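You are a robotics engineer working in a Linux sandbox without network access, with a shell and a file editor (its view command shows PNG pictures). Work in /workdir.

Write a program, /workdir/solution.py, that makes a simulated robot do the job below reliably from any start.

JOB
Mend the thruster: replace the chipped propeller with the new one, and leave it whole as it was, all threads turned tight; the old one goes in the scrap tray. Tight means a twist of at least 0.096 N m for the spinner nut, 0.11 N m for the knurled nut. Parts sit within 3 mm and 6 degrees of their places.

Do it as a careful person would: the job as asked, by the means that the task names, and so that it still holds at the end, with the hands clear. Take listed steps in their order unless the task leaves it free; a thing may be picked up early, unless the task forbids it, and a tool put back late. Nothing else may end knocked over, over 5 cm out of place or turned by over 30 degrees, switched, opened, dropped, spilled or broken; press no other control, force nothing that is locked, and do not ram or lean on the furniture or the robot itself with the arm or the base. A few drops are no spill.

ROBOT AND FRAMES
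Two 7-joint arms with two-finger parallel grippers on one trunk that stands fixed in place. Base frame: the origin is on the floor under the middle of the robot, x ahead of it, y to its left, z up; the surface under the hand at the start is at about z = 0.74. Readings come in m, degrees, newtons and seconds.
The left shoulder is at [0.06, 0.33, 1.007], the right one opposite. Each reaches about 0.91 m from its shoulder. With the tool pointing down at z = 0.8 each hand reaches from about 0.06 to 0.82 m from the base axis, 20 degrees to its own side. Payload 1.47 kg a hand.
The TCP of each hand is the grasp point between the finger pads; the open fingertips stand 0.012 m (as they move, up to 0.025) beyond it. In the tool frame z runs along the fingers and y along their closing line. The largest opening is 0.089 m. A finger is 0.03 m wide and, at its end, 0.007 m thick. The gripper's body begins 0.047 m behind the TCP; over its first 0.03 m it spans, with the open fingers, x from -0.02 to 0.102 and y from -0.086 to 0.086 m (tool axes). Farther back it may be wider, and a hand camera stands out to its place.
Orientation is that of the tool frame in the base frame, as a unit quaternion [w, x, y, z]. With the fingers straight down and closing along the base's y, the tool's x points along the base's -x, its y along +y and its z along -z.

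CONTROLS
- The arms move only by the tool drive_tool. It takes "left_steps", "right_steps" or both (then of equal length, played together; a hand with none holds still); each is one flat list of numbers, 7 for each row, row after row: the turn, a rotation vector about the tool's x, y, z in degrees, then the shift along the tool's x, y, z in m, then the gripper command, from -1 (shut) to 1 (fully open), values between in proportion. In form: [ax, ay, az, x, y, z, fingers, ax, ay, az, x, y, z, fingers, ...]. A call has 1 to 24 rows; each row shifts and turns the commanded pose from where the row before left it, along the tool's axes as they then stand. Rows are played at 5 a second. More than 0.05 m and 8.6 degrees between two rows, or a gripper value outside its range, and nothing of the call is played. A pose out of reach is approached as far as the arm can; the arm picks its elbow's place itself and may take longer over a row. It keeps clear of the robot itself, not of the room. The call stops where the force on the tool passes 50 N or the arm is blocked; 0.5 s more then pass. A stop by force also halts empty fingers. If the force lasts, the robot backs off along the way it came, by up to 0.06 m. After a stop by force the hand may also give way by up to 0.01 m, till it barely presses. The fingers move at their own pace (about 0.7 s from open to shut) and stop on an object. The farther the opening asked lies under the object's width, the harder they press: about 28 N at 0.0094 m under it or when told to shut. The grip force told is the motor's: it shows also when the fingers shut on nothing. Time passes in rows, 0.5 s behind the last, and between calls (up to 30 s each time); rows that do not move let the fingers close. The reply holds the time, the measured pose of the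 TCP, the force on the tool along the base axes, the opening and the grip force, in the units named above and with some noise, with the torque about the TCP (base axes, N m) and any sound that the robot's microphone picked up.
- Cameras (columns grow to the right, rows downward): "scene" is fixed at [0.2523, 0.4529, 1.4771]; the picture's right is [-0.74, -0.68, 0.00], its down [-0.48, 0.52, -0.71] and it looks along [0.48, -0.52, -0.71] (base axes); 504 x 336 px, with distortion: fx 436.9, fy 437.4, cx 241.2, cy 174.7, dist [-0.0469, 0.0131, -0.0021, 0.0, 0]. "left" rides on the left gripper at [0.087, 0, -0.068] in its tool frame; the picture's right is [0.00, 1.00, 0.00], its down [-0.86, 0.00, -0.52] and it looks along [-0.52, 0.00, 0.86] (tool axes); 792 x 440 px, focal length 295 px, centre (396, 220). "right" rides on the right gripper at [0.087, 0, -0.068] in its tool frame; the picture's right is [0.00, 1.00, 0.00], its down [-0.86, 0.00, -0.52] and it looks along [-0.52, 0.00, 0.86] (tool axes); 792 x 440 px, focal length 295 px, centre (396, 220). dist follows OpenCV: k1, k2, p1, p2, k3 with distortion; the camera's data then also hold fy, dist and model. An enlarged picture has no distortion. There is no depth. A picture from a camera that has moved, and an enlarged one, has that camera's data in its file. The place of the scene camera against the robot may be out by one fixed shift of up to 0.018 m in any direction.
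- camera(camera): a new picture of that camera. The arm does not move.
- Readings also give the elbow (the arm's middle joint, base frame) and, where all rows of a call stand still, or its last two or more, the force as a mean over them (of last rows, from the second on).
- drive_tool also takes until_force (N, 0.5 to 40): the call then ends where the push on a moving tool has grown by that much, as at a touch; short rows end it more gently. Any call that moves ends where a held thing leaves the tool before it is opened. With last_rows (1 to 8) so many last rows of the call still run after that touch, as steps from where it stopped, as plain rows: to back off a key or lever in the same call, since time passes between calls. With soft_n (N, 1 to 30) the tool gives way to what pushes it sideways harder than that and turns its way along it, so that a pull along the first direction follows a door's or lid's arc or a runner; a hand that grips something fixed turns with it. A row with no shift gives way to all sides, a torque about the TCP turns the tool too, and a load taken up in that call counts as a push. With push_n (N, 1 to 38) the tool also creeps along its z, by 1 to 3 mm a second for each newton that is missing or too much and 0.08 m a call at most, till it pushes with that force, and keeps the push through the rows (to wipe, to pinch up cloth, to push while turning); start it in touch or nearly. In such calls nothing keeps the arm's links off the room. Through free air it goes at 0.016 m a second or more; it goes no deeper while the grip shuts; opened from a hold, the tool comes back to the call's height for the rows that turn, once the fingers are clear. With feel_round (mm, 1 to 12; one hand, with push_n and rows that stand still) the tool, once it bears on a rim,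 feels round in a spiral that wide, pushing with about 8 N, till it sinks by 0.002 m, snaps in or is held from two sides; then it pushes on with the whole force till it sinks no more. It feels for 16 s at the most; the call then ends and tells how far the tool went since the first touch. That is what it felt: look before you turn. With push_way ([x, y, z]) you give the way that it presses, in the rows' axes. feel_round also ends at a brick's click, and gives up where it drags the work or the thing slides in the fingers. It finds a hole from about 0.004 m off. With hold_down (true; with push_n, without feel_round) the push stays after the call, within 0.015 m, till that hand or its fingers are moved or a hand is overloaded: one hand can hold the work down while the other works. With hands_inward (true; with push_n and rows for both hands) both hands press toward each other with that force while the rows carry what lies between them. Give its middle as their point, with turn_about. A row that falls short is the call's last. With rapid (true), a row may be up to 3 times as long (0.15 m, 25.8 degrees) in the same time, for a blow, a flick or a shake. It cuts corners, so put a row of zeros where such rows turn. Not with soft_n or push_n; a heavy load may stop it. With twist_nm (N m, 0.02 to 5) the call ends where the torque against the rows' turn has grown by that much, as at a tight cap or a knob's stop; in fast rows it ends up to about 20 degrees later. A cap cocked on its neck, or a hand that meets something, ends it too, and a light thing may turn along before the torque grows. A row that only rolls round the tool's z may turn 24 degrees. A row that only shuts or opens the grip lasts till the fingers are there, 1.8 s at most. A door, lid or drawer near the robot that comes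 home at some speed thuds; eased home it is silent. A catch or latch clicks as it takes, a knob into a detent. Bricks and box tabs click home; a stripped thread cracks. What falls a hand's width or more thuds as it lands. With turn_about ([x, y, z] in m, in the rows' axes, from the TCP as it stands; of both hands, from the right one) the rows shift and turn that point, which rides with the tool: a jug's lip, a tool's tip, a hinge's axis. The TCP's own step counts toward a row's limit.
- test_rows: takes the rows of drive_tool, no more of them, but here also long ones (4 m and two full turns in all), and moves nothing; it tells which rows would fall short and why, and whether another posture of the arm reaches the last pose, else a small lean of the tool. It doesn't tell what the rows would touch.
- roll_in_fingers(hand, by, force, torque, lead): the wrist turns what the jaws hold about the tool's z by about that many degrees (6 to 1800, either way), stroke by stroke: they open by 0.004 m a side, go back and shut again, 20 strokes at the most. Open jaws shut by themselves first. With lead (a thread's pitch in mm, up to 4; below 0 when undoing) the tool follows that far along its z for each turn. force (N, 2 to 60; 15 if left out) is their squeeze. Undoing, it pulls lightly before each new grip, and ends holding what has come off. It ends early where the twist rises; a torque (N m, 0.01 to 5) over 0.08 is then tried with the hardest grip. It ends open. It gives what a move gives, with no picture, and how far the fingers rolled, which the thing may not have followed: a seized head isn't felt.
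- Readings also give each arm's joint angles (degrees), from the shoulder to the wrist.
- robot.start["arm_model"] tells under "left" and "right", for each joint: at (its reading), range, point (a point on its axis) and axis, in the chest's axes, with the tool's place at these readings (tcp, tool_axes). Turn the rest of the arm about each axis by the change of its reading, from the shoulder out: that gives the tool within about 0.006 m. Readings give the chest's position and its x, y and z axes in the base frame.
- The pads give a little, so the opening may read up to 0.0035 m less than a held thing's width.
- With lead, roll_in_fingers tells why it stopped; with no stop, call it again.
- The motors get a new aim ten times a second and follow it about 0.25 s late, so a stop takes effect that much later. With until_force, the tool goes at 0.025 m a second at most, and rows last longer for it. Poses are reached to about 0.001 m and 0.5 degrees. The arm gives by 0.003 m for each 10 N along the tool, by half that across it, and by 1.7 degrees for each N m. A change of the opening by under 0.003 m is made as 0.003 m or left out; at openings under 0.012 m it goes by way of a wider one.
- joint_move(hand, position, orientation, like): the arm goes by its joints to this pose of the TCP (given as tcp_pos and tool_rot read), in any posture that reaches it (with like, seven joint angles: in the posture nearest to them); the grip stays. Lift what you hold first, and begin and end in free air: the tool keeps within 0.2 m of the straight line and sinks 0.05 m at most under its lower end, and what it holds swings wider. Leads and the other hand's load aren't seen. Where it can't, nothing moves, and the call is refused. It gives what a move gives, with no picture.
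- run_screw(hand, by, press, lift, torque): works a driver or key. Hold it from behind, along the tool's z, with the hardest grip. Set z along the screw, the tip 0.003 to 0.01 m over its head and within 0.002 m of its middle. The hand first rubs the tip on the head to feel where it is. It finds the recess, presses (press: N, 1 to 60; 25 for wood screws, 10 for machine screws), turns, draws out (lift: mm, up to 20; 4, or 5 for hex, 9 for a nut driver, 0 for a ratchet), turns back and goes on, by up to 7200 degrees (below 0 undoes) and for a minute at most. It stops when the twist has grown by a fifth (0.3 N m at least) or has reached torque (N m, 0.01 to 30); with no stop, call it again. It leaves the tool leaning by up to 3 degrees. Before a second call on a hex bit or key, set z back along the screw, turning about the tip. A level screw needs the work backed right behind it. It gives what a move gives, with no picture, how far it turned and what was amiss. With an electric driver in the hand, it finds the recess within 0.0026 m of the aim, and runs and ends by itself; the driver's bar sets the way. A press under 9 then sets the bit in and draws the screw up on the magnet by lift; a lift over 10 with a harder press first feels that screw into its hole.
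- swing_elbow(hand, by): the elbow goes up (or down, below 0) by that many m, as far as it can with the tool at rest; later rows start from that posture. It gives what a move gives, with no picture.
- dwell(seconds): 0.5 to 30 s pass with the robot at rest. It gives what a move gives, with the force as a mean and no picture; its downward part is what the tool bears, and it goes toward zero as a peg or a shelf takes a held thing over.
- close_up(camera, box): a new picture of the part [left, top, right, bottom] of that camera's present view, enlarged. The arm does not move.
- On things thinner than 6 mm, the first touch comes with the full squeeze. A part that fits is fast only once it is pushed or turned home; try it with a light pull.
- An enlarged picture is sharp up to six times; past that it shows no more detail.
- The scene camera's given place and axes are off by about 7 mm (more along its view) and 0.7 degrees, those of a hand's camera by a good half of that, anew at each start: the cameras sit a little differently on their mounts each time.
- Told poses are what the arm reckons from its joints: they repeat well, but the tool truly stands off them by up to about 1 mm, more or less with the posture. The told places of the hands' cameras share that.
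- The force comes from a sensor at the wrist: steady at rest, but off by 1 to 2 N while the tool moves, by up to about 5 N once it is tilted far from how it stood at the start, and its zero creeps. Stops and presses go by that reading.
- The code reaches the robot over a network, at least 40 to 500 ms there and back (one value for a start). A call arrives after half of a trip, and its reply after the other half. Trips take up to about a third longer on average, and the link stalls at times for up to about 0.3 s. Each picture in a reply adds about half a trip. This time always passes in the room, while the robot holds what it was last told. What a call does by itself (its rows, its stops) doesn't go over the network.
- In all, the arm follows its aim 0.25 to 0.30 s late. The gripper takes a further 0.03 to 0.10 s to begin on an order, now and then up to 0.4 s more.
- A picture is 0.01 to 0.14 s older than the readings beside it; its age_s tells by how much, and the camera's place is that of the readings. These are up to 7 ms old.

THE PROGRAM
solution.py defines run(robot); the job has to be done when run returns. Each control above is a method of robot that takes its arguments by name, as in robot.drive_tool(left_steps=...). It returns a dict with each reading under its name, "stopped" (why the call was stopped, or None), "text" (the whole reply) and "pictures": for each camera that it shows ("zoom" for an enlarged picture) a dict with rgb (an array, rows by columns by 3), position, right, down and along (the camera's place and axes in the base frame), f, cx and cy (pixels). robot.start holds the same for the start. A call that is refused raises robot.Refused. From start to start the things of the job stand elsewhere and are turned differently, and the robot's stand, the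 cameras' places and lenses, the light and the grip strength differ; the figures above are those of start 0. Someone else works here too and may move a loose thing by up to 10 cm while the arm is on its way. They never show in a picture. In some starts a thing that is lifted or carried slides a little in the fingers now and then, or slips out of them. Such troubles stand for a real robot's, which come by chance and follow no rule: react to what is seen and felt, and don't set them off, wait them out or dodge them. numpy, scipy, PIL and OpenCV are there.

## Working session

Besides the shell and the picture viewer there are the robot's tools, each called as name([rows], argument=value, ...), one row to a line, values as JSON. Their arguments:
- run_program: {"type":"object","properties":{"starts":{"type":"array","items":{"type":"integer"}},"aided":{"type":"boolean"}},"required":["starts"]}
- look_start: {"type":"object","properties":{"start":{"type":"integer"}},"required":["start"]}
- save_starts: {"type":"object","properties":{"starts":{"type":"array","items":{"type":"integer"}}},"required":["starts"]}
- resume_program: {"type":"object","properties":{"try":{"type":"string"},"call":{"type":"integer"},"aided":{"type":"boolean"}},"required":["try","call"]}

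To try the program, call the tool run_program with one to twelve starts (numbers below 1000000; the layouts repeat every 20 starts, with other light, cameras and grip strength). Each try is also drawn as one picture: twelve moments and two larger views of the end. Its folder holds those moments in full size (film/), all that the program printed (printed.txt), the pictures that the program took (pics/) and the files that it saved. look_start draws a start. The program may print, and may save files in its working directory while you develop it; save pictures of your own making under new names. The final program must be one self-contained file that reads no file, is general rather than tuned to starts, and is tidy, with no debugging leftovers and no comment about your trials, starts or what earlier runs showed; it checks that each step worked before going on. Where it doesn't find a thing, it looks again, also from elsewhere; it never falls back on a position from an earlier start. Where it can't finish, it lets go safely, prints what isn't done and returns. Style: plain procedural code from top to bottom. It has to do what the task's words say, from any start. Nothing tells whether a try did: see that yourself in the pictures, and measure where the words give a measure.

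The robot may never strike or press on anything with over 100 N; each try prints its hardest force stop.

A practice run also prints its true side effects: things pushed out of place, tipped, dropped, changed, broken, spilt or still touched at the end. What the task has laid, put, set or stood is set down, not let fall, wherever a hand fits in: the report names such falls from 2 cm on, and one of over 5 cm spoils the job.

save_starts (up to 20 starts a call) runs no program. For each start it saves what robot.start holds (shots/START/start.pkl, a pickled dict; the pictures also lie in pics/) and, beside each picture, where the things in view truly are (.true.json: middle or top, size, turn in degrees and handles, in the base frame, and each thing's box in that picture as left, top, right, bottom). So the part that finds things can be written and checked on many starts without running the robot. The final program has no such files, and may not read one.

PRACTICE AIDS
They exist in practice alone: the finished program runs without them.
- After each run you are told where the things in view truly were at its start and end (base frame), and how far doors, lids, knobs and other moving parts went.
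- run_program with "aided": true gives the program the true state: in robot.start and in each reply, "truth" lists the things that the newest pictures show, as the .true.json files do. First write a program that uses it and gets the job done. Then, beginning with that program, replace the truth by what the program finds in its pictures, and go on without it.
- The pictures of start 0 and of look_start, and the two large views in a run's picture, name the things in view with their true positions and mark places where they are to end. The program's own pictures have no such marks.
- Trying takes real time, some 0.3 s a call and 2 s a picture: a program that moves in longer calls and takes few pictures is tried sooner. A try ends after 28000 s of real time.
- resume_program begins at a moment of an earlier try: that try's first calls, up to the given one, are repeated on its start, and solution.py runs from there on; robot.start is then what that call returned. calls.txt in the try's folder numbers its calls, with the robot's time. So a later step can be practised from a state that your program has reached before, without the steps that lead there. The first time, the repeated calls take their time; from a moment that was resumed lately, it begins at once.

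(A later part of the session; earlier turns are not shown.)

run_program(starts=[1,2,3,5,6,7,8,9,10,11,13,16], aided=true)

```text
start 1: the program ran to its end; ended at 123 s after 102 calls; force stops 0; side effects: none; picture: runs/007_start1/film.png
truly, at the start (base frame, m): new propeller middle [0.479, -0.013, 0.753], turned 108.0 degrees; propeller nozzle middle [0.535, -0.12, 0.808], turned -90.0 degrees; spinner nut middle [0.535, -0.12, 0.834], turned -90.0 degrees; knurled nut middle [0.535, -0.074, 0.836], turned -90.0 degrees; knurled nut middle [0.535, -0.166, 0.836], turned -90.0 degrees; chipped propeller middle [0.535, -0.12, 0.809], turned -90.0 degrees; scrap top [0.555, -0.29, 0.744], turned -90.0 degrees; green plug middle [0.411, 0.231, 0.746], turned -179.0 degrees; yellow plug middle [0.351, 0.298, 0.747], turned -179.0 degrees; blue plug middle [0.531, 0.241, 0.746], turned -179.0 degrees; shaft oiler middle [0.355, -0.462, 0.781], turned -97.0 degrees; scrap tray middle [0.555, -0.29, 0.755], turned -90.0 degrees; grease pot middle [0.423, -0.462, 0.763], turned -83.0 degrees; cell tester middle [0.491, -0.462, 0.772], turned -76.0 degrees; receiver battery middle [0.559, -0.462, 0.768], turned -104.0 degrees; red plug middle [0.469, 0.388, 0.747], turned -1.0 degrees
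truly, at the end (base frame, m): new propeller middle [0.407, -0.021, 0.753], turned 113.0 degrees; propeller nozzle middle [0.535, -0.12, 0.808], turned -90.0 degrees; spinner nut middle [0.535, -0.12, 0.834], turned -90.0 degrees; knurled nut middle [0.535, -0.074, 0.836], turned -90.0 degrees; knurled nut middle [0.535, -0.166, 0.836], turned -90.0 degrees; chipped propeller middle [0.535, -0.12, 0.809], turned -90.0 degrees; scrap top [0.555, -0.29, 0.744], turned -90.0 degrees; green plug middle [0.411, 0.231, 0.746], turned -179.0 degrees; shaft oiler middle [0.355, -0.462, 0.781], turned -97.0 degrees; blue plug middle [0.531, 0.241, 0.746], turned -179.0 degrees; grease pot middle [0.423, -0.462, 0.763], turned -83.0 degrees; scrap tray middle [0.555, -0.29, 0.755], turned -90.0 degrees; cell tester middle [0.491, -0.462, 0.772], turned -76.0 degrees; leaflet middle [0.752, -0.078, 0.873], turned -82.0 degrees; yellow plug middle [0.351, 0.298, 0.747], turned -179.0 degrees; receiver battery middle [0.559, -0.462, 0.768], turned -104.0 degrees
leaflet [0.217 0.042 0.065] -82.0 [0.42, 0.193, 0.265]
 t 19.2 p [ 0.5349 -0.1198  0.9791] rv [-0.3 -0.1 -0.1] F [0.3, 0.2, 0.0] M [-0.02, 0.03, 0.01] w 0.0887 0.1 q [  86   69 -106   98   66  102  163] 
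0 MOVED late [ 0.479 -0.013  0.753] [0.443, -0.059, 0.753]
2 1 t 68.2 inhand [-0.0006 -0.0009 -0.0017] 0 0.0139 27.9

start 2: the program ran to its end; ended at 125 s after 99 calls; force stops 0; side effects: none; picture: runs/007_start2/film.png
truly, at the start (base frame, m): new propeller middle [0.392, 0.172, 0.753], turned 45.0 degrees; propeller nozzle middle [0.485, -0.07, 0.808], turned -90.0 degrees; spinner nut middle [0.485, -0.07, 0.834], turned -90.0 degrees; knurled nut middle [0.485, -0.024, 0.836], turned -90.0 degrees; knurled nut middle [0.485, -0.116, 0.836], turned -90.0 degrees; chipped propeller middle [0.485, -0.07, 0.809], turned -90.0 degrees; scrap top [0.482, -0.203, 0.744], turned 14.0 degrees; scrap tray middle [0.482, -0.203, 0.755], turned 14.0 degrees; cell tester middle [0.441, -0.412, 0.772], turned -76.0 degrees; grease pot middle [0.373, -0.412, 0.763], turned -83.0 degrees; shaft oiler middle [0.305, -0.412, 0.781], turned -97.0 degrees; receiver battery middle [0.509, -0.412, 0.768], turned -104.0 degrees; blue plug middle [0.481, 0.291, 0.746], turned -179.0 degrees; green plug middle [0.361, 0.281, 0.746], turned -179.0 degrees; leaflet middle [0.704, -0.051, 0.873], turned -81.0 degrees; spares case middle [0.577, -0.412, 0.763], turned -90.0 degrees
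truly, at the end (base frame, m): new propeller middle [0.357, 0.029, 0.753], turned 45.0 degrees; propeller nozzle middle [0.485, -0.07, 0.808], turned -90.0 degrees; spinner nut middle [0.485, -0.07, 0.834], turned -90.0 degrees; knurled nut middle [0.485, -0.024, 0.836], turned -90.0 degrees; knurled nut middle [0.485, -0.116, 0.836], turned -90.0 degrees; chipped propeller middle [0.485, -0.07, 0.809], turned -90.0 degrees; scrap top [0.482, -0.203, 0.744], turned 14.0 degrees; green plug middle [0.361, 0.281, 0.746], turned -179.0 degrees; scrap tray middle [0.482, -0.203, 0.755], turned 14.0 degrees; shaft oiler middle [0.305, -0.412, 0.781], turned -97.0 degrees; grease pot middle [0.373, -0.412, 0.763], turned -83.0 degrees; cell tester middle [0.441, -0.412, 0.772], turned -76.0 degrees; blue plug middle [0.481, 0.291, 0.746], turned -179.0 degrees; receiver battery middle [0.509, -0.412, 0.768], turned -104.0 degrees; leaflet middle [0.704, -0.051, 0.873], turned -81.0 degrees; spares case middle [0.577, -0.412, 0.763], turned -90.0 degrees
leaflet [0.219 0.019 0.065] -81.0 [0.42, 0.193, 0.265]
 t 18.2 p [ 0.4846 -0.0704  0.9801] rv [-0.3 -0.2 -0.2] F [0.0, -0.2, -0.3] M [0.02, -0.02, 0.01] w 0.0888 0.0 q [  98   68 -107  104   64  100  169] 
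0 1 t 32.1 inhand [-0.046   0.3251 -0.1098] 0 0.0 22.7
after t 34.3 p [ 0.3547 -0.101   0.8898] rv [-0.1  0.1  0.1] F [0.0, 0.0, -0.1] M [0.0, 0.01, -0.01] w 0.0 23.2 q [  55   14    1  112    0   54 -124] 
  now {'name': 'new propeller', 'centre': [0.309, 0.224, 0.753], 'size': [0.037, 0.037, 0.026], 'yaw': 45.0, 'tilt': 0, 'foot_top_z': [0.74, 0.766]}
5 2 t 119.2 inhand [ 0.002  -0.0002  0.0005] 0 0.0149 28.0

start 3: the program ran to its end; ended at 119 s after 101 calls; force stops 0; side effects: none; picture: runs/007_start3/film.png
truly, at the start (base frame, m): new propeller middle [0.582, 0.063, 0.753], turned -25.0 degrees; propeller nozzle middle [0.485, -0.02, 0.808], turned -90.0 degrees; spinner nut middle [0.485, -0.02, 0.834], turned -90.0 degrees; knurled nut middle [0.485, 0.026, 0.836], turned -90.0 degrees; knurled nut middle [0.485, -0.066, 0.836], turned -90.0 degrees; chipped propeller middle [0.485, -0.02, 0.809], turned -90.0 degrees; scrap top [0.476, -0.142, 0.744], turned -6.0 degrees; scrap tray middle [0.476, -0.142, 0.755], turned -6.0 degrees; shaft oiler middle [0.305, -0.362, 0.781], turned -97.0 degrees; grease pot middle [0.373, -0.363, 0.763], turned -83.0 degrees; cell tester middle [0.441, -0.363, 0.772], turned -76.0 degrees; receiver battery middle [0.509, -0.363, 0.768], turned -104.0 degrees; green plug middle [0.361, 0.331, 0.746], turned -179.0 degrees
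truly, at the end (base frame, m): new propeller middle [0.358, 0.08, 0.753], turned -22.0 degrees; propeller nozzle middle [0.485, -0.02, 0.808], turned -90.0 degrees; spinner nut middle [0.485, -0.02, 0.834], turned -90.0 degrees; knurled nut middle [0.485, 0.026, 0.836], turned -90.0 degrees; knurled nut middle [0.485, -0.066, 0.836], turned -90.0 degrees; chipped propeller middle [0.485, -0.02, 0.809], turned -90.0 degrees; scrap top [0.476, -0.142, 0.744], turned -6.0 degrees; green plug middle [0.361, 0.331, 0.746], turned -179.0 degrees; scrap tray middle [0.476, -0.142, 0.755], turned -6.0 degrees; shaft oiler middle [0.305, -0.362, 0.781], turned -97.0 degrees; grease pot middle [0.373, -0.363, 0.763], turned -83.0 degrees; cell tester middle [0.441, -0.363, 0.772], turned -76.0 degrees; blue plug middle [0.481, 0.341, 0.746], turned -179.0 degrees; receiver battery middle [0.509, -0.363, 0.768], turned -104.0 degrees; yellow plug middle [0.301, 0.398, 0.747], turned -179.0 degrees; pond caddy middle [0.395, -0.562, 0.755], turned -90.0 degrees
leaflet [ 0.26  -0.038  0.065] -88.0 [0.42, 0.193, 0.265]
 t 20.0 p [ 0.4856 -0.0211  0.9801] rv [-0.1  0.   0.1] F [0.1, -0.1, 0.1] M [0.02, 0.0, 0.0] w 0.0887 0.1 q [  97   68 -105   97   66  102  175] 
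3 1 t 83.2 inhand [ 0.002  -0.0002  0.0001] 0 0.014 26.3
4 2 t 99.4 inhand [ 0.0022  0.0008 -0.0001] 0 0.014 25.6

start 5: the program ran to its end; ended at 129 s after 97 calls; force stops 0; side effects: none; picture: runs/007_start5/film.png
truly, at the start (base frame, m): new propeller middle [0.376, 0.115, 0.753], turned -86.0 degrees; propeller nozzle middle [0.535, 0.03, 0.808], turned -90.0 degrees; spinner nut middle [0.535, 0.03, 0.834], turned -90.0 degrees; knurled nut middle [0.535, 0.076, 0.836], turned -90.0 degrees; knurled nut middle [0.535, -0.016, 0.836], turned -90.0 degrees; chipped propeller middle [0.535, 0.03, 0.809], turned -90.0 degrees; scrap top [0.501, -0.11, 0.744], turned -154.0 degrees; cell tester middle [0.491, -0.312, 0.772], turned -76.0 degrees; grease pot middle [0.423, -0.312, 0.763], turned -83.0 degrees; shaft oiler middle [0.355, -0.312, 0.781], turned -97.0 degrees; scrap tray middle [0.501, -0.11, 0.755], turned -154.0 degrees; green plug middle [0.411, 0.381, 0.746], turned -179.0 degrees; receiver battery middle [0.559, -0.312, 0.768], turned -104.0 degrees; blue plug middle [0.531, 0.391, 0.746], turned -179.0 degrees; spares case middle [0.627, -0.312, 0.763], turned -90.0 degrees; yellow plug middle [0.351, 0.448, 0.747], turned -179.0 degrees
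truly, at the end (base frame, m): new propeller middle [0.405, 0.13, 0.753], turned -128.0 degrees; propeller nozzle middle [0.535, 0.03, 0.808], turned -90.0 degrees; spinner nut middle [0.535, 0.03, 0.834], turned -90.0 degrees; knurled nut middle [0.535, 0.076, 0.836], turned -90.0 degrees; knurled nut middle [0.535, -0.016, 0.836], turned -90.0 degrees; chipped propeller middle [0.535, 0.03, 0.809], turned -90.0 degrees; scrap top [0.501, -0.11, 0.744], turned -154.0 degrees; green plug middle [0.411, 0.381, 0.746], turned -179.0 degrees; scrap tray middle [0.501, -0.11, 0.755], turned -154.0 degrees; shaft oiler middle [0.355, -0.312, 0.781], turned -97.0 degrees; blue plug middle [0.531, 0.391, 0.746], turned -179.0 degrees; grease pot middle [0.423, -0.312, 0.763], turned -83.0 degrees; cell tester middle [0.491, -0.312, 0.772], turned -76.0 degrees; pond caddy middle [0.445, -0.512, 0.755], turned -90.0 degrees; receiver battery middle [0.559, -0.312, 0.768], turned -104.0 degrees; leaflet middle [0.78, 0.046, 0.873], turned -85.0 degrees
leaflet [0.245 0.016 0.065] -85.0 [0.42, 0.193, 0.265]
 t 25.6 p [0.5359 0.0301 0.9792] rv [-0.2 -0.3  6.1] F [0.2, -0.3, 0.2] M [0.05, 0.04, 0.0] w 0.089 0.0 q [  82   78 -111   77   83  113  175] right hand out of reach, approached as far as the arm can: row 6 (row 6: joint 7 at its end (1 is at the shoulder); short by 0.0 m and 6.0 degrees)
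0 MOVED late [0.376 0.115 0.753] [0.427, 0.072, 0.753]
3 1 STOP t 94.3 p [0.4055 0.1077 0.8901] rv [-0.2 -0.1  0.1] F [0.2, 0.2, 0.0] M [-0.02, 0.03, -0.01] w 0.0 19.3 q [  44   -5  -11  136   -1   49 -146] heard: thud | stopped in row 4 (left hand): the held thing left the tool; the commanded pose is now the measured one
3 1 t 94.3 inhand [ 0.0025 -0.0607 -0.1101] 0 0.0 19.3
after t 96.6 p [0.4056 0.1076 0.8901] rv [-0.1 -0.1  0.1] F [0.0, 0.1, -0.2] M [-0.01, 0.01, -0.01] w 0.0 19.3 q [  44   -5  -11  136   -1   49 -146] 
  now {'name': 'new propeller', 'centre': [0.408, 0.047, 0.753], 'size': [0.037, 0.037, 0.026], 'yaw': -110.0, 'tilt': 0, 'foot_top_z': [0.74, 0.766]}
4 0 STOP t 106.5 p [0.4073 0.0466 0.8676] rv [ 0.1 -0.1 -0.1] F [0.3, 0.3, 0.1] M [-0.03, 0.06, -0.01] w 0.0 20.0 q [  43    4   -4  130    0   46 -141] stopped in row 5 (left hand): the held thing left the tool; the commanded pose is now the measured one
4 0 t 106.5 inhand [-0.0103  0.0044 -0.0876] 0 0.0 20.0
after t 108.8 p [0.4078 0.0467 0.868 ] rv [ 0.1 -0.1  0. ] F [0.1, 0.2, -0.1] M [-0.03, 0.03, -0.01] w 0.0 20.5 q [  43    4   -4  130    0   46 -141] 
  now {'name': 'new propeller', 'centre': [0.397, 0.051, 0.753], 'size': [0.037, 0.037, 0.026], 'yaw': -128.0, 'tilt': 0, 'foot_top_z': [0.74, 0.766]}

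start 6: the program ran to its end; ended at 121 s after 96 calls; force stops 0; side effects: none; picture: runs/007_start6/film.png
truly, at the start (base frame, m): new propeller middle [0.381, 0.131, 0.753], turned -29.0 degrees; propeller nozzle middle [0.485, 0.08, 0.808], turned -90.0 degrees; spinner nut middle [0.485, 0.08, 0.834], turned -90.0 degrees; knurled nut middle [0.485, 0.126, 0.836], turned -90.0 degrees; knurled nut middle [0.485, 0.034, 0.836], turned -90.0 degrees; chipped propeller middle [0.485, 0.08, 0.809], turned -90.0 degrees; scrap top [0.505, -0.09, 0.744], turned -90.0 degrees; scrap tray middle [0.505, -0.09, 0.755], turned -90.0 degrees; cell tester middle [0.441, -0.263, 0.772], turned -76.0 degrees; grease pot middle [0.373, -0.263, 0.763], turned -83.0 degrees; shaft oiler middle [0.305, -0.262, 0.781], turned -97.0 degrees; receiver battery middle [0.509, -0.263, 0.768], turned -104.0 degrees; spares case middle [0.577, -0.262, 0.763], turned -90.0 degrees; leaflet middle [0.689, 0.095, 0.873], turned -85.0 degrees
truly, at the end (base frame, m): new propeller middle [0.357, 0.18, 0.753], turned -23.0 degrees; propeller nozzle middle [0.485, 0.08, 0.808], turned -90.0 degrees; spinner nut middle [0.485, 0.08, 0.834], turned -90.0 degrees; knurled nut middle [0.485, 0.126, 0.836], turned -90.0 degrees; knurled nut middle [0.485, 0.034, 0.836], turned -90.0 degrees; chipped propeller middle [0.485, 0.08, 0.809], turned -90.0 degrees; scrap top [0.505, -0.09, 0.744], turned -90.0 degrees; green plug middle [0.361, 0.431, 0.746], turned -179.0 degrees; blue plug middle [0.481, 0.441, 0.746], turned -179.0 degrees; cell tester middle [0.441, -0.263, 0.772], turned -76.0 degrees; pond caddy middle [0.395, -0.462, 0.755], turned -90.0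 degrees; scrap tray middle [0.505, -0.09, 0.755], turned -90.0 degrees; leaflet middle [0.689, 0.095, 0.873], turned -85.0 degrees; receiver battery middle [0.509, -0.263, 0.768], turned -104.0 degrees; grease pot middle [0.373, -0.263, 0.763], turned -83.0 degrees; yellow plug middle [0.301, 0.498, 0.747], turned -179.0 degrees
leaflet [0.204 0.015 0.065] -85.0 [0.42, 0.193, 0.265]
 t 23.8 p [0.485  0.0802 0.9801] rv [ 0.   0.  11.9] F [0.0, 0.2, 0.4] M [-0.02, -0.02, -0.01] w 0.0888 0.2 q [  89   80 -113   78   84  114  176] right hand out of reach, approached as far as the arm can: row 6 (row 6: joint 7 at its end (1 is at the shoulder); short by 0.0 m and 12.0 degrees)
0 1 STOP t 38.1 p [0.3547 0.0499 0.8897] rv [0. 0. 0.] F [-0.1, -0.1, -0.1] M [0.02, -0.01, 0.01] w 0.0 22.9 q [  82   -8  -38  137   -6   49 -132] heard: thud | stopped in row 3 (left hand): the held thing left the tool; the commanded pose is now the measured one
0 1 t 38.1 inhand [-0.0007  0.0031 -0.1097] 0 0.0 22.9
after t 40.3 p [0.3548 0.05   0.8898] rv [-0.1  0.   0. ] F [0.0, 0.0, -0.1] M [0.0, 0.01, 0.02] w 0.0 22.6 q [  82   -8  -38  137   -6   49 -132] 
  now {'name': 'new propeller', 'centre': [0.354, 0.053, 0.753], 'size': [0.037, 0.037, 0.026], 'yaw': -23.0, 'tilt': 0, 'foot_top_z': [0.74, 0.766]}
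1 0 STOP t 49.4 p [0.3535 0.0528 0.8408] rv [-0.1 -0.1  0. ] F [-0.1, -0.4, -0.4] M [0.05, -0.02, 0.01] w 0.0 22.2 q [  82   -1  -38  141   -1   40 -136] stopped in row 4 (left hand): the held thing left the tool; the commanded pose is now the measured one
1 0 t 49.4 inhand [ 0.0005  0.0002 -0.0608] 0 0.0 22.2
after t 51.6 p [0.3535 0.0528 0.8408] rv [0. 0. 0.] F [0.0, -0.2, 0.0] M [0.02, -0.01, 0.01] w 0.0 23.0 q [  82   -1  -38  141   -1   40 -136] 
  now {'name': 'new propeller', 'centre': [0.354, 0.053, 0.753], 'size': [0.037, 0.037, 0.026], 'yaw': -23.0, 'tilt': 0, 'foot_top_z': [0.74, 0.766]}
5 2 t 115.5 inhand [ 0.0001 -0.0005 -0.0019] 0 0.014 28.0

start 7: the program ran to its end; ended at 121 s after 101 calls; force stops 0; side effects: none; picture: runs/007_start7/film.png
truly, at the start (base frame, m): new propeller middle [0.653, 0.246, 0.753], turned -1.0 degrees; propeller nozzle middle [0.535, 0.03, 0.808], turned -90.0 degrees; spinner nut middle [0.535, 0.03, 0.834], turned -90.0 degrees; knurled nut middle [0.535, 0.076, 0.836], turned -90.0 degrees; knurled nut middle [0.535, -0.016, 0.836], turned -90.0 degrees; chipped propeller middle [0.535, 0.03, 0.809], turned -90.0 degrees; scrap top [0.513, -0.102, 0.744], turned 154.0 degrees; scrap tray middle [0.513, -0.102, 0.755], turned 154.0 degrees; shaft oiler middle [0.355, -0.312, 0.781], turned -97.0 degrees; grease pot middle [0.423, -0.313, 0.763], turned -83.0 degrees; cell tester middle [0.491, -0.313, 0.772], turned -76.0 degrees; green plug middle [0.411, 0.381, 0.746], turned -179.0 degrees; blue plug middle [0.531, 0.391, 0.746], turned -179.0 degrees; receiver battery middle [0.559, -0.313, 0.768], turned -104.0 degrees; yellow plug middle [0.351, 0.448, 0.747], turned -179.0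 degrees
truly, at the end (base frame, m): new propeller middle [0.404, 0.129, 0.753], turned -21.0 degrees; propeller nozzle middle [0.535, 0.03, 0.808], turned -90.0 degrees; spinner nut middle [0.535, 0.03, 0.834], turned -90.0 degrees; knurled nut middle [0.535, 0.076, 0.836], turned -90.0 degrees; knurled nut middle [0.535, -0.016, 0.836], turned -90.0 degrees; chipped propeller middle [0.535, 0.03, 0.809], turned -90.0 degrees; scrap top [0.513, -0.102, 0.744], turned 154.0 degrees; green plug middle [0.411, 0.381, 0.746], turned -179.0 degrees; scrap tray middle [0.513, -0.102, 0.755], turned 154.0 degrees; shaft oiler middle [0.355, -0.312, 0.781], turned -97.0 degrees; grease pot middle [0.423, -0.313, 0.763], turned -83.0 degrees; blue plug middle [0.531, 0.391, 0.746], turned -179.0 degrees; cell tester middle [0.491, -0.313, 0.772], turned -76.0 degrees; yellow plug middle [0.351, 0.448, 0.747], turned -179.0 degrees; pond caddy middle [0.445, -0.512, 0.755], turned -90.0 degrees; receiver battery middle [0.559, -0.313, 0.768], turned -104.0 degrees
leaflet [0.271 0.031 0.065] -94.0 [0.42, 0.193, 0.265]
 t 22.0 p [0.5349 0.0301 0.9801] rv [-0.1 -0.2  6. ] F [0.3, 0.0, -0.2] M [-0.01, 0.04, -0.01] w 0.0887 0.1 q [  82   79 -112   77   84  114  175] right hand out of reach, approached as far as the arm can: row 6 (row 6: joint 7 at its end (1 is at the shoulder); short by 0.0 m and 6.0 degrees)

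start 8: the program ran to its end; ended at 112 s after 101 calls; force stops 0; side effects: none; picture: runs/007_start8/film.png
truly, at the start (base frame, m): new propeller middle [0.451, 0.102, 0.753], turned -149.0 degrees; propeller nozzle middle [0.535, 0.03, 0.808], turned -90.0 degrees; spinner nut middle [0.535, 0.03, 0.834], turned -90.0 degrees; knurled nut middle [0.535, 0.076, 0.836], turned -90.0 degrees; knurled nut middle [0.535, -0.016, 0.836], turned -90.0 degrees; chipped propeller middle [0.535, 0.03, 0.809], turned -90.0 degrees; scrap top [0.555, -0.14, 0.744], turned -90.0 degrees; cell tester middle [0.491, -0.312, 0.772], turned -76.0 degrees; shaft oiler middle [0.355, -0.312, 0.781], turned -97.0 degrees; grease pot middle [0.423, -0.312, 0.763], turned -83.0 degrees; receiver battery middle [0.559, -0.312, 0.768], turned -104.0 degrees; scrap tray middle [0.555, -0.14, 0.755], turned -90.0 degrees; green plug middle [0.411, 0.381, 0.746], turned -179.0 degrees; spares case middle [0.627, -0.312, 0.763], turned -90.0 degrees; blue plug middle [0.531, 0.391, 0.746], turned -179.0 degrees; yellow plug middle [0.351, 0.448, 0.747], turned -179.0 degrees
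truly, at the end (base frame, m): new propeller middle [0.406, 0.129, 0.753], turned -157.0 degrees; propeller nozzle middle [0.535, 0.03, 0.808], turned -90.0 degrees; spinner nut middle [0.535, 0.03, 0.834], turned -90.0 degrees; knurled nut middle [0.535, 0.076, 0.836], turned -90.0 degrees; knurled nut middle [0.535, -0.016, 0.836], turned -90.0 degrees; chipped propeller middle [0.535, 0.03, 0.809], turned -90.0 degrees; scrap top [0.555, -0.14, 0.744], turned -90.0 degrees; green plug middle [0.411, 0.381, 0.746], turned -179.0 degrees; shaft oiler middle [0.355, -0.312, 0.781], turned -97.0 degrees; blue plug middle [0.531, 0.391, 0.746], turned -179.0 degrees; grease pot middle [0.423, -0.312, 0.763], turned -83.0 degrees; cell tester middle [0.491, -0.312, 0.772], turned -76.0 degrees; scrap tray middle [0.555, -0.14, 0.755], turned -90.0 degrees; yellow plug middle [0.351, 0.448, 0.747], turned -179.0 degrees; pond caddy middle [0.445, -0.512, 0.755], turned -90.0 degrees; receiver battery middle [0.559, -0.312, 0.768], turned -104.0 degrees
leaflet [0.253 0.042 0.065] -85.0 [0.42, 0.193, 0.265]
 t 17.7 p [0.5347 0.0302 0.9803] rv [ 0.  -0.2  6. ] F [0.0, 0.2, 0.2] M [-0.03, 0.0, 0.01] w 0.0887 0.0 q [  82   80 -112   77   84  114  175] right hand out of reach, approached as far as the arm can: row 6 (row 6: joint 7 at its end (1 is at the shoulder); short by 0.0 m and 6.0 degrees)
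5 1 t 105.9 inhand [ 0.0017 -0.0008 -0.0006] 0 0.0139 27.9

start 9: the program ran to its end; ended at 109 s after 99 calls; force stops 0; side effects: none; picture: runs/007_start9/film.png
truly, at the start (base frame, m): new propeller middle [0.547, 0.128, 0.753], turned -123.0 degrees; propeller nozzle middle [0.485, -0.02, 0.808], turned -90.0 degrees; spinner nut middle [0.485, -0.02, 0.834], turned -90.0 degrees; knurled nut middle [0.485, 0.026, 0.836], turned -90.0 degrees; knurled nut middle [0.485, -0.066, 0.836], turned -90.0 degrees; chipped propeller middle [0.485, -0.02, 0.809], turned -90.0 degrees; scrap top [0.529, -0.146, 0.744], turned -153.0 degrees; scrap tray middle [0.529, -0.146, 0.755], turned -153.0 degrees; cell tester middle [0.441, -0.362, 0.772], turned -76.0 degrees; grease pot middle [0.373, -0.362, 0.763], turned -83.0 degrees; receiver battery middle [0.509, -0.362, 0.768], turned -104.0 degrees; shaft oiler middle [0.305, -0.362, 0.781], turned -97.0 degrees; spares case middle [0.577, -0.362, 0.763], turned -90.0 degrees; green plug middle [0.361, 0.331, 0.746], turned -179.0 degrees; blue plug middle [0.481, 0.341, 0.746], turned -179.0 degrees; leaflet middle [0.745, 0.03, 0.873], turned -94.0 degrees
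truly, at the end (base frame, m): new propeller middle [0.356, 0.08, 0.753], turned -112.0 degrees; propeller nozzle middle [0.485, -0.02, 0.808], turned -90.0 degrees; spinner nut middle [0.485, -0.02, 0.834], turned -90.0 degrees; knurled nut middle [0.485, 0.026, 0.836], turned -90.0 degrees; knurled nut middle [0.485, -0.066, 0.836], turned -90.0 degrees; chipped propeller middle [0.485, -0.02, 0.809], turned -90.0 degrees; scrap top [0.529, -0.146, 0.744], turned -153.0 degrees; green plug middle [0.361, 0.331, 0.746], turned -179.0 degrees; shaft oiler middle [0.305, -0.362, 0.781], turned -97.0 degrees; grease pot middle [0.373, -0.362, 0.763], turned -83.0 degrees; cell tester middle [0.441, -0.362, 0.772], turned -76.0 degrees; scrap tray middle [0.529, -0.146, 0.755], turned -153.0 degrees; blue plug middle [0.481, 0.341, 0.746], turned -179.0 degrees; receiver battery middle [0.509, -0.362, 0.768], turned -104.0 degrees; yellow plug middle [0.301, 0.398, 0.747], turned -179.0 degrees; pond caddy middle [0.395, -0.562, 0.755], turned -90.0 degrees
leaflet [0.26  0.05  0.065] -94.0 [0.42, 0.193, 0.265]
 t 19.3 p [ 0.4852 -0.0202  0.9802] rv [-0.2 -0.3  0. ] F [0.3, -0.3, -0.5] M [0.03, 0.04, 0.0] w 0.0889 0.0 q [  98   68 -105   97   66  101  176] 
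1 1 STOP t 48.2 p [0.3541 0.0788 0.8894] rv [-0.2 -0.1 -0.1] F [-0.6, -0.3, -0.4] M [0.04, -0.07, -0.01] w 0.0 21.0 q [  64  -11  -24  141   -6   49 -135] heard: thud | stopped in row 4 (left hand): the held thing left the tool; the commanded pose is now the measured one
1 1 t 48.2 inhand [ 0.0009 -0.0558 -0.1094] 0 0.0 21.0
after t 49.9 p [0.3542 0.0788 0.8894] rv [0. 0. 0.] F [-0.1, 0.0, -0.1] M [0.0, -0.01, -0.01] w 0.0 21.6 q [  64  -10  -24  141   -6   49 -135] 
  now {'name': 'new propeller', 'centre': [0.355, 0.023, 0.753], 'size': [0.037, 0.037, 0.026], 'yaw': -113.0, 'tilt': 0, 'foot_top_z': [0.74, 0.766]}
2 1 t 59.5 inhand [-0.0009 -0.0003 -0.0023] 0 0.014 28.0
2 2 t 62.0 inhand [ 0.     -0.0002 -0.0023] 0 0.014 27.9

start 10: the program ran to its end; ended at 116 s after 101 calls; force stops 0; side effects: none; picture: runs/007_start10/film.png
truly, at the start (base frame, m): new propeller middle [0.519, 0.064, 0.753], turned -71.0 degrees; propeller nozzle middle [0.585, -0.02, 0.808], turned -90.0 degrees; spinner nut middle [0.585, -0.02, 0.834], turned -90.0 degrees; knurled nut middle [0.585, 0.026, 0.836], turned -90.0 degrees; knurled nut middle [0.585, -0.066, 0.836], turned -90.0 degrees; chipped propeller middle [0.585, -0.02, 0.809], turned -90.0 degrees; scrap top [0.649, -0.142, 0.744], turned 16.0 degrees; green plug middle [0.461, 0.331, 0.746], turned -179.0 degrees; shaft oiler middle [0.405, -0.362, 0.781], turned -97.0 degrees; grease pot middle [0.473, -0.362, 0.763], turned -83.0 degrees; yellow plug middle [0.401, 0.398, 0.747], turned -179.0 degrees; blue plug middle [0.581, 0.341, 0.746], turned -179.0 degrees; cell tester middle [0.541, -0.362, 0.772], turned -76.0 degrees; receiver battery middle [0.609, -0.362, 0.768],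 turned -104.0 degrees; scrap tray middle [0.649, -0.142, 0.755], turned 16.0 degrees; red plug middle [0.519, 0.488, 0.747], turned -1.0 degrees
truly, at the end (base frame, m): new propeller middle [0.455, 0.081, 0.753], turned -68.0 degrees; propeller nozzle middle [0.585, -0.02, 0.808], turned -90.0 degrees; spinner nut middle [0.585, -0.02, 0.834], turned -90.0 degrees; knurled nut middle [0.585, 0.026, 0.836], turned -90.0 degrees; knurled nut middle [0.585, -0.066, 0.836], turned -90.0 degrees; chipped propeller middle [0.585, -0.02, 0.809], turned -90.0 degrees; scrap top [0.649, -0.142, 0.744], turned 16.0 degrees; green plug middle [0.461, 0.331, 0.746], turned -179.0 degrees; shaft oiler middle [0.405, -0.362, 0.781], turned -97.0 degrees; blue plug middle [0.581, 0.341, 0.746], turned -179.0 degrees; scrap tray middle [0.649, -0.142, 0.755], turned 16.0 degrees; grease pot middle [0.473, -0.362, 0.763], turned -83.0 degrees; yellow plug middle [0.401, 0.398, 0.747], turned -179.0 degrees; cell tester middle [0.541, -0.362, 0.772], turned -76.0 degrees; receiver battery middle [0.609, -0.362, 0.768], turned -104.0 degrees; pond caddy middle [0.495, -0.562, 0.755], turned -90.0 degrees
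leaflet [0.306 0.009 0.065] -93.0 [0.42, 0.193, 0.265]
 t 17.9 p [ 0.5852 -0.0197  0.9799] rv [-0.1  0.   1.5] F [0.2, 0.2, -0.7] M [-0.04, 0.03, -0.02] w 0.0889 0.0 q [  72   79 -112   72   85  114  175] 
2 1 t 64.8 inhand [-0.0019 -0.0005 -0.0002] 1 0.014 28.2
3 2 t 81.7 inhand [-0.0018  0.0009 -0.    ] 1 0.014 28.1
4 1 t 94.3 inhand [-0.0018  0.0001 -0.0011] 0 0.014 28.0

start 11: the program ran to its end; ended at 31 s after 20 calls; force stops 0; side effects: none; picture: runs/007_start11/film.png
truly, at the start (base frame, m): new propeller middle [0.539, 0.148, 0.754], turned -107.0 degrees; propeller nozzle middle [0.485, 0.08, 0.808], turned -90.0 degrees; spinner nut middle [0.485, 0.08, 0.834], turned -90.0 degrees; knurled nut middle [0.485, 0.126, 0.836], turned -90.0 degrees; knurled nut middle [0.485, 0.034, 0.836], turned -90.0 degrees; chipped propeller middle [0.485, 0.08, 0.809], turned -90.0 degrees; scrap top [0.505, -0.09, 0.744], turned -90.0 degrees; cell tester middle [0.441, -0.262, 0.772], turned -76.0 degrees; receiver battery middle [0.509, -0.262, 0.768], turned -104.0 degrees; grease pot middle [0.373, -0.262, 0.763], turned -83.0 degrees; scrap tray middle [0.505, -0.09, 0.755], turned -90.0 degrees; shaft oiler middle [0.305, -0.262, 0.781], turned -97.0 degrees; spares case middle [0.577, -0.262, 0.763], turned -90.0 degrees; green plug middle [0.361, 0.431, 0.746], turned -179.0 degrees; blue plug middle [0.481, 0.441, 0.746], turned -179.0 degrees; pond caddy middle [0.395, -0.462, 0.755], turned -90.0 degrees
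truly, at the end (base frame, m): new propeller middle [0.539, 0.148, 0.754], turned -107.0 degrees; propeller nozzle middle [0.485, 0.08, 0.808], turned -90.0 degrees; spinner nut middle [0.485, 0.08, 0.834], turned -90.0 degrees; knurled nut middle [0.485, 0.126, 0.836], turned -90.0 degrees; knurled nut middle [0.485, 0.034, 0.836], turned -90.0 degrees; chipped propeller middle [0.485, 0.08, 0.809], turned -90.0 degrees; scrap top [0.505, -0.09, 0.744], turned -90.0 degrees; leaflet middle [0.737, 0.136, 0.873], turned -75.0 degrees; scrap tray middle [0.505, -0.09, 0.755], turned -90.0 degrees; cell tester middle [0.441, -0.262, 0.772], turned -76.0 degrees; blue plug middle [0.481, 0.441, 0.746], turned -179.0 degrees; pond caddy middle [0.395, -0.462, 0.755], turned -90.0 degrees; receiver battery middle [0.509, -0.262, 0.768], turned -104.0 degrees; grease pot middle [0.373, -0.262, 0.763], turned -83.0 degrees; shaft oiler middle [0.305, -0.262, 0.781], turned -97.0 degrees; spares case middle [0.577, -0.262, 0.763], turned -90.0 degrees
leaflet [0.252 0.056 0.065] -75.0 [0.42, 0.193, 0.265]
 t 23.8 p [0.4854 0.0807 0.9797] rv [-0.1 -0.1 11.9] F [0.0, 0.4, 0.0] M [-0.06, 0.01, 0.0] w 0.0889 0.0 q [  89   81 -114   78   85  115  175] right hand out of reach, approached as far as the arm can: row 6 (row 6: joint 7 at its end (1 is at the shoulder); short by 0.0 m and 12.0 degrees)
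tilted or near {'name': 'new propeller', 'centre': [0.539, 0.148, 0.754], 'size': [0.037, 0.037, 0.026], 'yaw': -107.0, 'tilt': 14, 'foot_top_z': [0.736, 0.773]}

start 13: the program ran to its end; ended at 111 s after 100 calls; force stops 0; side effects: none; picture: runs/007_start13/film.png
truly, at the start (base frame, m): new propeller middle [0.573, 0.227, 0.753], turned -163.0 degrees; propeller nozzle middle [0.485, 0.03, 0.808], turned -90.0 degrees; spinner nut middle [0.485, 0.03, 0.834], turned -90.0 degrees; knurled nut middle [0.485, 0.076, 0.836], turned -90.0 degrees; knurled nut middle [0.485, -0.016, 0.836], turned -90.0 degrees; chipped propeller middle [0.485, 0.03, 0.809], turned -90.0 degrees; scrap top [0.394, -0.058, 0.744], turned -159.0 degrees; scrap tray middle [0.394, -0.058, 0.755], turned -159.0 degrees; cell tester middle [0.441, -0.312, 0.772], turned -76.0 degrees; grease pot middle [0.373, -0.312, 0.763], turned -83.0 degrees; shaft oiler middle [0.305, -0.312, 0.781], turned -97.0 degrees; receiver battery middle [0.509, -0.312, 0.768], turned -104.0 degrees; green plug middle [0.361, 0.381, 0.746], turned -179.0 degrees; spares case middle [0.577, -0.312, 0.763], turned -90.0 degrees
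truly, at the end (base frame, m): new propeller middle [0.352, -0.01, 0.753], turned -147.0 degrees; propeller nozzle middle [0.485, 0.03, 0.808], turned -90.0 degrees; spinner nut middle [0.485, 0.03, 0.834], turned -90.0 degrees; knurled nut middle [0.485, 0.076, 0.836], turned -90.0 degrees; knurled nut middle [0.485, -0.016, 0.836], turned -90.0 degrees; chipped propeller middle [0.485, 0.03, 0.809], turned -90.0 degrees; scrap top [0.406, -0.075, 0.749], turned -149.0 degrees; scrap tray middle [0.405, -0.076, 0.76], turned -149.0 degrees; cell tester middle [0.441, -0.312, 0.772], turned -76.0 degrees; grease pot middle [0.373, -0.312, 0.763], turned -83.0 degrees; shaft oiler middle [0.305, -0.312, 0.781], turned -97.0 degrees; receiver battery middle [0.509, -0.312, 0.768], turned -104.0 degrees; pond caddy middle [0.395, -0.512, 0.755], turned -90.0 degrees; spares case middle [0.577, -0.312, 0.763], turned -90.0 degrees; leaflet middle [0.762, 0.076, 0.873], turned -93.0 degrees; green plug middle [0.361, 0.381, 0.746], turned -179.0 degrees
leaflet [0.277 0.046 0.065] -93.0 [0.42, 0.193, 0.265]
 t 16.6 p [0.4851 0.0284 0.9794] rv [ 0.  -0.2  3.6] F [-0.1, 0.1, 0.1] M [0.0, -0.01, 0.0] w 0.0887 0.0 q [  88   88 -121   88   88  121  175] right hand out of reach, approached as far as the arm can: row 6 (row 6: joint 7 at its end (1 is at the shoulder); short by 0.0 m and 4.0 degrees)
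0 2 t 33.8 inhand [0.0005 0.0007 0.0008] 11 0.014 27.3
1 1 t 46.6 inhand [ 0.0044  0.0003 -0.0005] 1 0.014 27.7
1 2 t 48.8 inhand [ 0.0044  0.     -0.0004] 1 0.014 28.0
2 MOVED [0.355 0.13  0.753] ([0.359, 0.13, 0.753], 0)
4 2 t 96.5 inhand [ 0.0011  0.0005 -0.0055] 0 0.014 27.6
5 0 STOP t 107.6 p [ 0.3549 -0.0003  0.8677] rv [ 0.  -0.2  0. ] F [-0.3, 0.2, 0.1] M [-0.02, -0.05, 0.0] w 0.0 17.2 q [ 147  -22  -96  130  -29   51 -110] stopped in row 5 (left hand): the held thing left the tool; the commanded pose is now the measured one
5 0 t 107.6 inhand [-0.0029 -0.0097 -0.0877] 0 0.0 17.2
after t 109.6 p [ 0.3546 -0.0004  0.8676] rv [ 0.1 -0.1  0. ] F [-0.3, 0.1, 0.2] M [-0.02, -0.05, -0.01] w 0.0 17.5 q [ 148  -22  -96  130  -29   51 -110] 
  now {'name': 'new propeller', 'centre': [0.352, -0.01, 0.753], 'size': [0.037, 0.037, 0.026], 'yaw': -147.0, 'tilt': 0, 'foot_top_z': [0.74, 0.766]}

start 16: the program ran to its end; ended at 136 s after 101 calls; force stops 0; side effects: none; picture: runs/007_start16/film.png
truly, at the start (base frame, m): new propeller middle [0.642, 0.006, 0.753], turned 89.0 degrees; propeller nozzle middle [0.535, -0.07, 0.808], turned -90.0 degrees; spinner nut middle [0.535, -0.07, 0.834], turned -90.0 degrees; knurled nut middle [0.535, -0.024, 0.836], turned -90.0 degrees; knurled nut middle [0.535, -0.116, 0.836], turned -90.0 degrees; chipped propeller middle [0.535, -0.07, 0.809], turned -90.0 degrees; scrap top [0.487, -0.189, 0.744], turned 149.0 degrees; green plug middle [0.411, 0.281, 0.746], turned -179.0 degrees; scrap tray middle [0.487, -0.189, 0.755], turned 149.0 degrees; blue plug middle [0.531, 0.291, 0.746], turned -179.0 degrees; yellow plug middle [0.351, 0.348, 0.747], turned -179.0 degrees; shaft oiler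 middle [0.355, -0.412, 0.781], turned -97.0 degrees; grease pot middle [0.423, -0.413, 0.763], turned -83.0 degrees
truly, at the end (base frame, m): new propeller middle [0.406, 0.029, 0.753], turned 89.0 degrees; propeller nozzle middle [0.535, -0.07, 0.808], turned -90.0 degrees; spinner nut middle [0.535, -0.07, 0.834], turned -90.0 degrees; knurled nut middle [0.535, -0.024, 0.836], turned -90.0 degrees; knurled nut middle [0.535, -0.116, 0.836], turned -90.0 degrees; chipped propeller middle [0.535, -0.07, 0.809], turned -90.0 degrees; scrap top [0.487, -0.189, 0.744], turned 149.0 degrees; scrap tray middle [0.487, -0.189, 0.755], turned 149.0 degrees; green plug middle [0.411, 0.281, 0.746], turned -179.0 degrees; shaft oiler middle [0.355, -0.412, 0.781], turned -97.0 degrees; grease pot middle [0.423, -0.413, 0.763], turned -83.0 degrees; blue plug middle [0.531, 0.291, 0.746], turned -179.0 degrees; cell tester middle [0.491, -0.413, 0.772], turned -76.0 degrees; yellow plug middle [0.351, 0.348, 0.747], turned -179.0 degrees; receiver battery middle [0.559, -0.413, 0.768], turned -104.0 degrees; leaflet middle [0.811, -0.039, 0.873], turned -95.0 degrees
leaflet [0.276 0.031 0.065] -95.0 [0.42, 0.193, 0.265]
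 t 23.0 p [ 0.5347 -0.0696  0.9798] rv [-0.2 -0.1  0. ] F [0.1, -0.1, 0.1] M [0.0, 0.02, 0.0] w 0.0889 0.1 q [ 90  57 -96  94  57  92 174]
```

```bash
cd /workdir
cat > dev/logs.py <<'E'
import pickle,cv2,glob,numpy as np
def load(path):
    L=pickle.load(open(path,'rb'))
    for e in L: e['cam']['rgb']=cv2.imdecode(e['cam']['rgb'],1)
    return L
def sheet(ims,cols,out,sc=1.0):
    ims=[cv2.resize(np.ascontiguousarray(i),None,fx=sc,fy=sc,interpolation=cv2.INTER_AREA) for i in ims]
    ims=[np.dstack([i]*3) if i.ndim==2 else i for i in ims]
    h=max(i.shape[0] for i in ims);w=max(i.shape[1] for i in ims)
    M=np.zeros((h*((len(ims)+cols-1)//cols),w*cols,3),np.uint8)
    for k,i in enumerate(ims): M[k//cols*h:k//cols*h+i.shape[0],k%cols*w:k%cols*w+i.shape[1]]=i
    cv2.imwrite(out,M[:,:,::-1])
E
cat > /tmp/a.py <<'E'
import sys; sys.path.insert(0,'dev')
from logs import *
np.set_printoptions(suppress=True,precision=4,linewidth=200)
ims=[]
for k,d in enumerate(sorted(glob.glob('runs/007_*'))):
    L=load(d+'/log.pkl')
    e=L[0]; c=e['cam']
    print(d,e['R'].T@(c['position']-e['p']),e['R'].T@c['along'],e['R'].T@c['right'],c['f'],c['cx'],c['cy'])
    cal=[e for e in L if e['tag']=='cal']
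    ims.append(cal[1+k%4]['cam']['rgb'])
    if k<3: ims.append(L[0]['cam']['rgb'])
sheet(ims,3,'/tmp/m.png',0.75)
E
python3 /tmp/a.py
```

```text
runs/007_start1 [ 0.0858  0.0001 -0.0687] [-0.5166  0.0019  0.8563] [-0.0009  1.     -0.0027] 295.4 396.0 220.0
runs/007_start10 [ 0.0865  0.0004 -0.0686] [-0.517   0.0027  0.856 ] [ 0.0023  1.     -0.0019] 295.4 396.0 220.0
runs/007_start11 [ 0.0876  0.     -0.0685] [-0.5157  0.0036  0.8567] [ 0.0011  1.     -0.0036] 295.4 396.0 220.0
runs/007_start13 [ 0.0872  0.0008 -0.0678] [-0.5163  0.0008  0.8565] [ 0.0007  1.     -0.0004] 295.4 396.0 220.0
runs/007_start16 [ 0.0865  0.0007 -0.0686] [-0.5178 -0.0002  0.8555] [0.0002 1.     0.0004] 295.4 396.0 220.0
runs/007_start2 [ 0.0868 -0.0007 -0.0682] [-0.5157  0.0004  0.8569] [ 0.0001  1.     -0.0004] 295.4 396.0 220.0
runs/007_start3 [ 0.0862  0.0003 -0.0675] [-0.5155 -0.001   0.8569] [-0.0003  1.      0.001 ] 295.4 396.0 220.0
runs/007_start5 [ 0.0862  0.0007 -0.0685] [-0.518  -0.0005  0.8553] [-0.0014  1.     -0.0002] 295.4 396.0 220.0
runs/007_start6 [ 0.086  -0.0004 -0.0677] [-0.5175  0.0027  0.8557] [ 0.0017  1.     -0.0021] 295.4 396.0 220.0
runs/007_start7 [ 0.0863 -0.0003 -0.0673] [-0.5154  0.0002  0.857 ] [-0.0009  1.     -0.0008] 295.4 396.0 220.0
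runs/007_start8 [ 0.0862  0.0008 -0.0687] [-0.5161 -0.0008  0.8564] [-0.0021  1.     -0.0003] 295.4 396.0 220.0
runs/007_start9 [ 0.0872  0.0006 -0.068 ] [-0.5163  0.0027  0.8564] [ 0.0016  1.     -0.0022] 295.4 396.0 220.0
```

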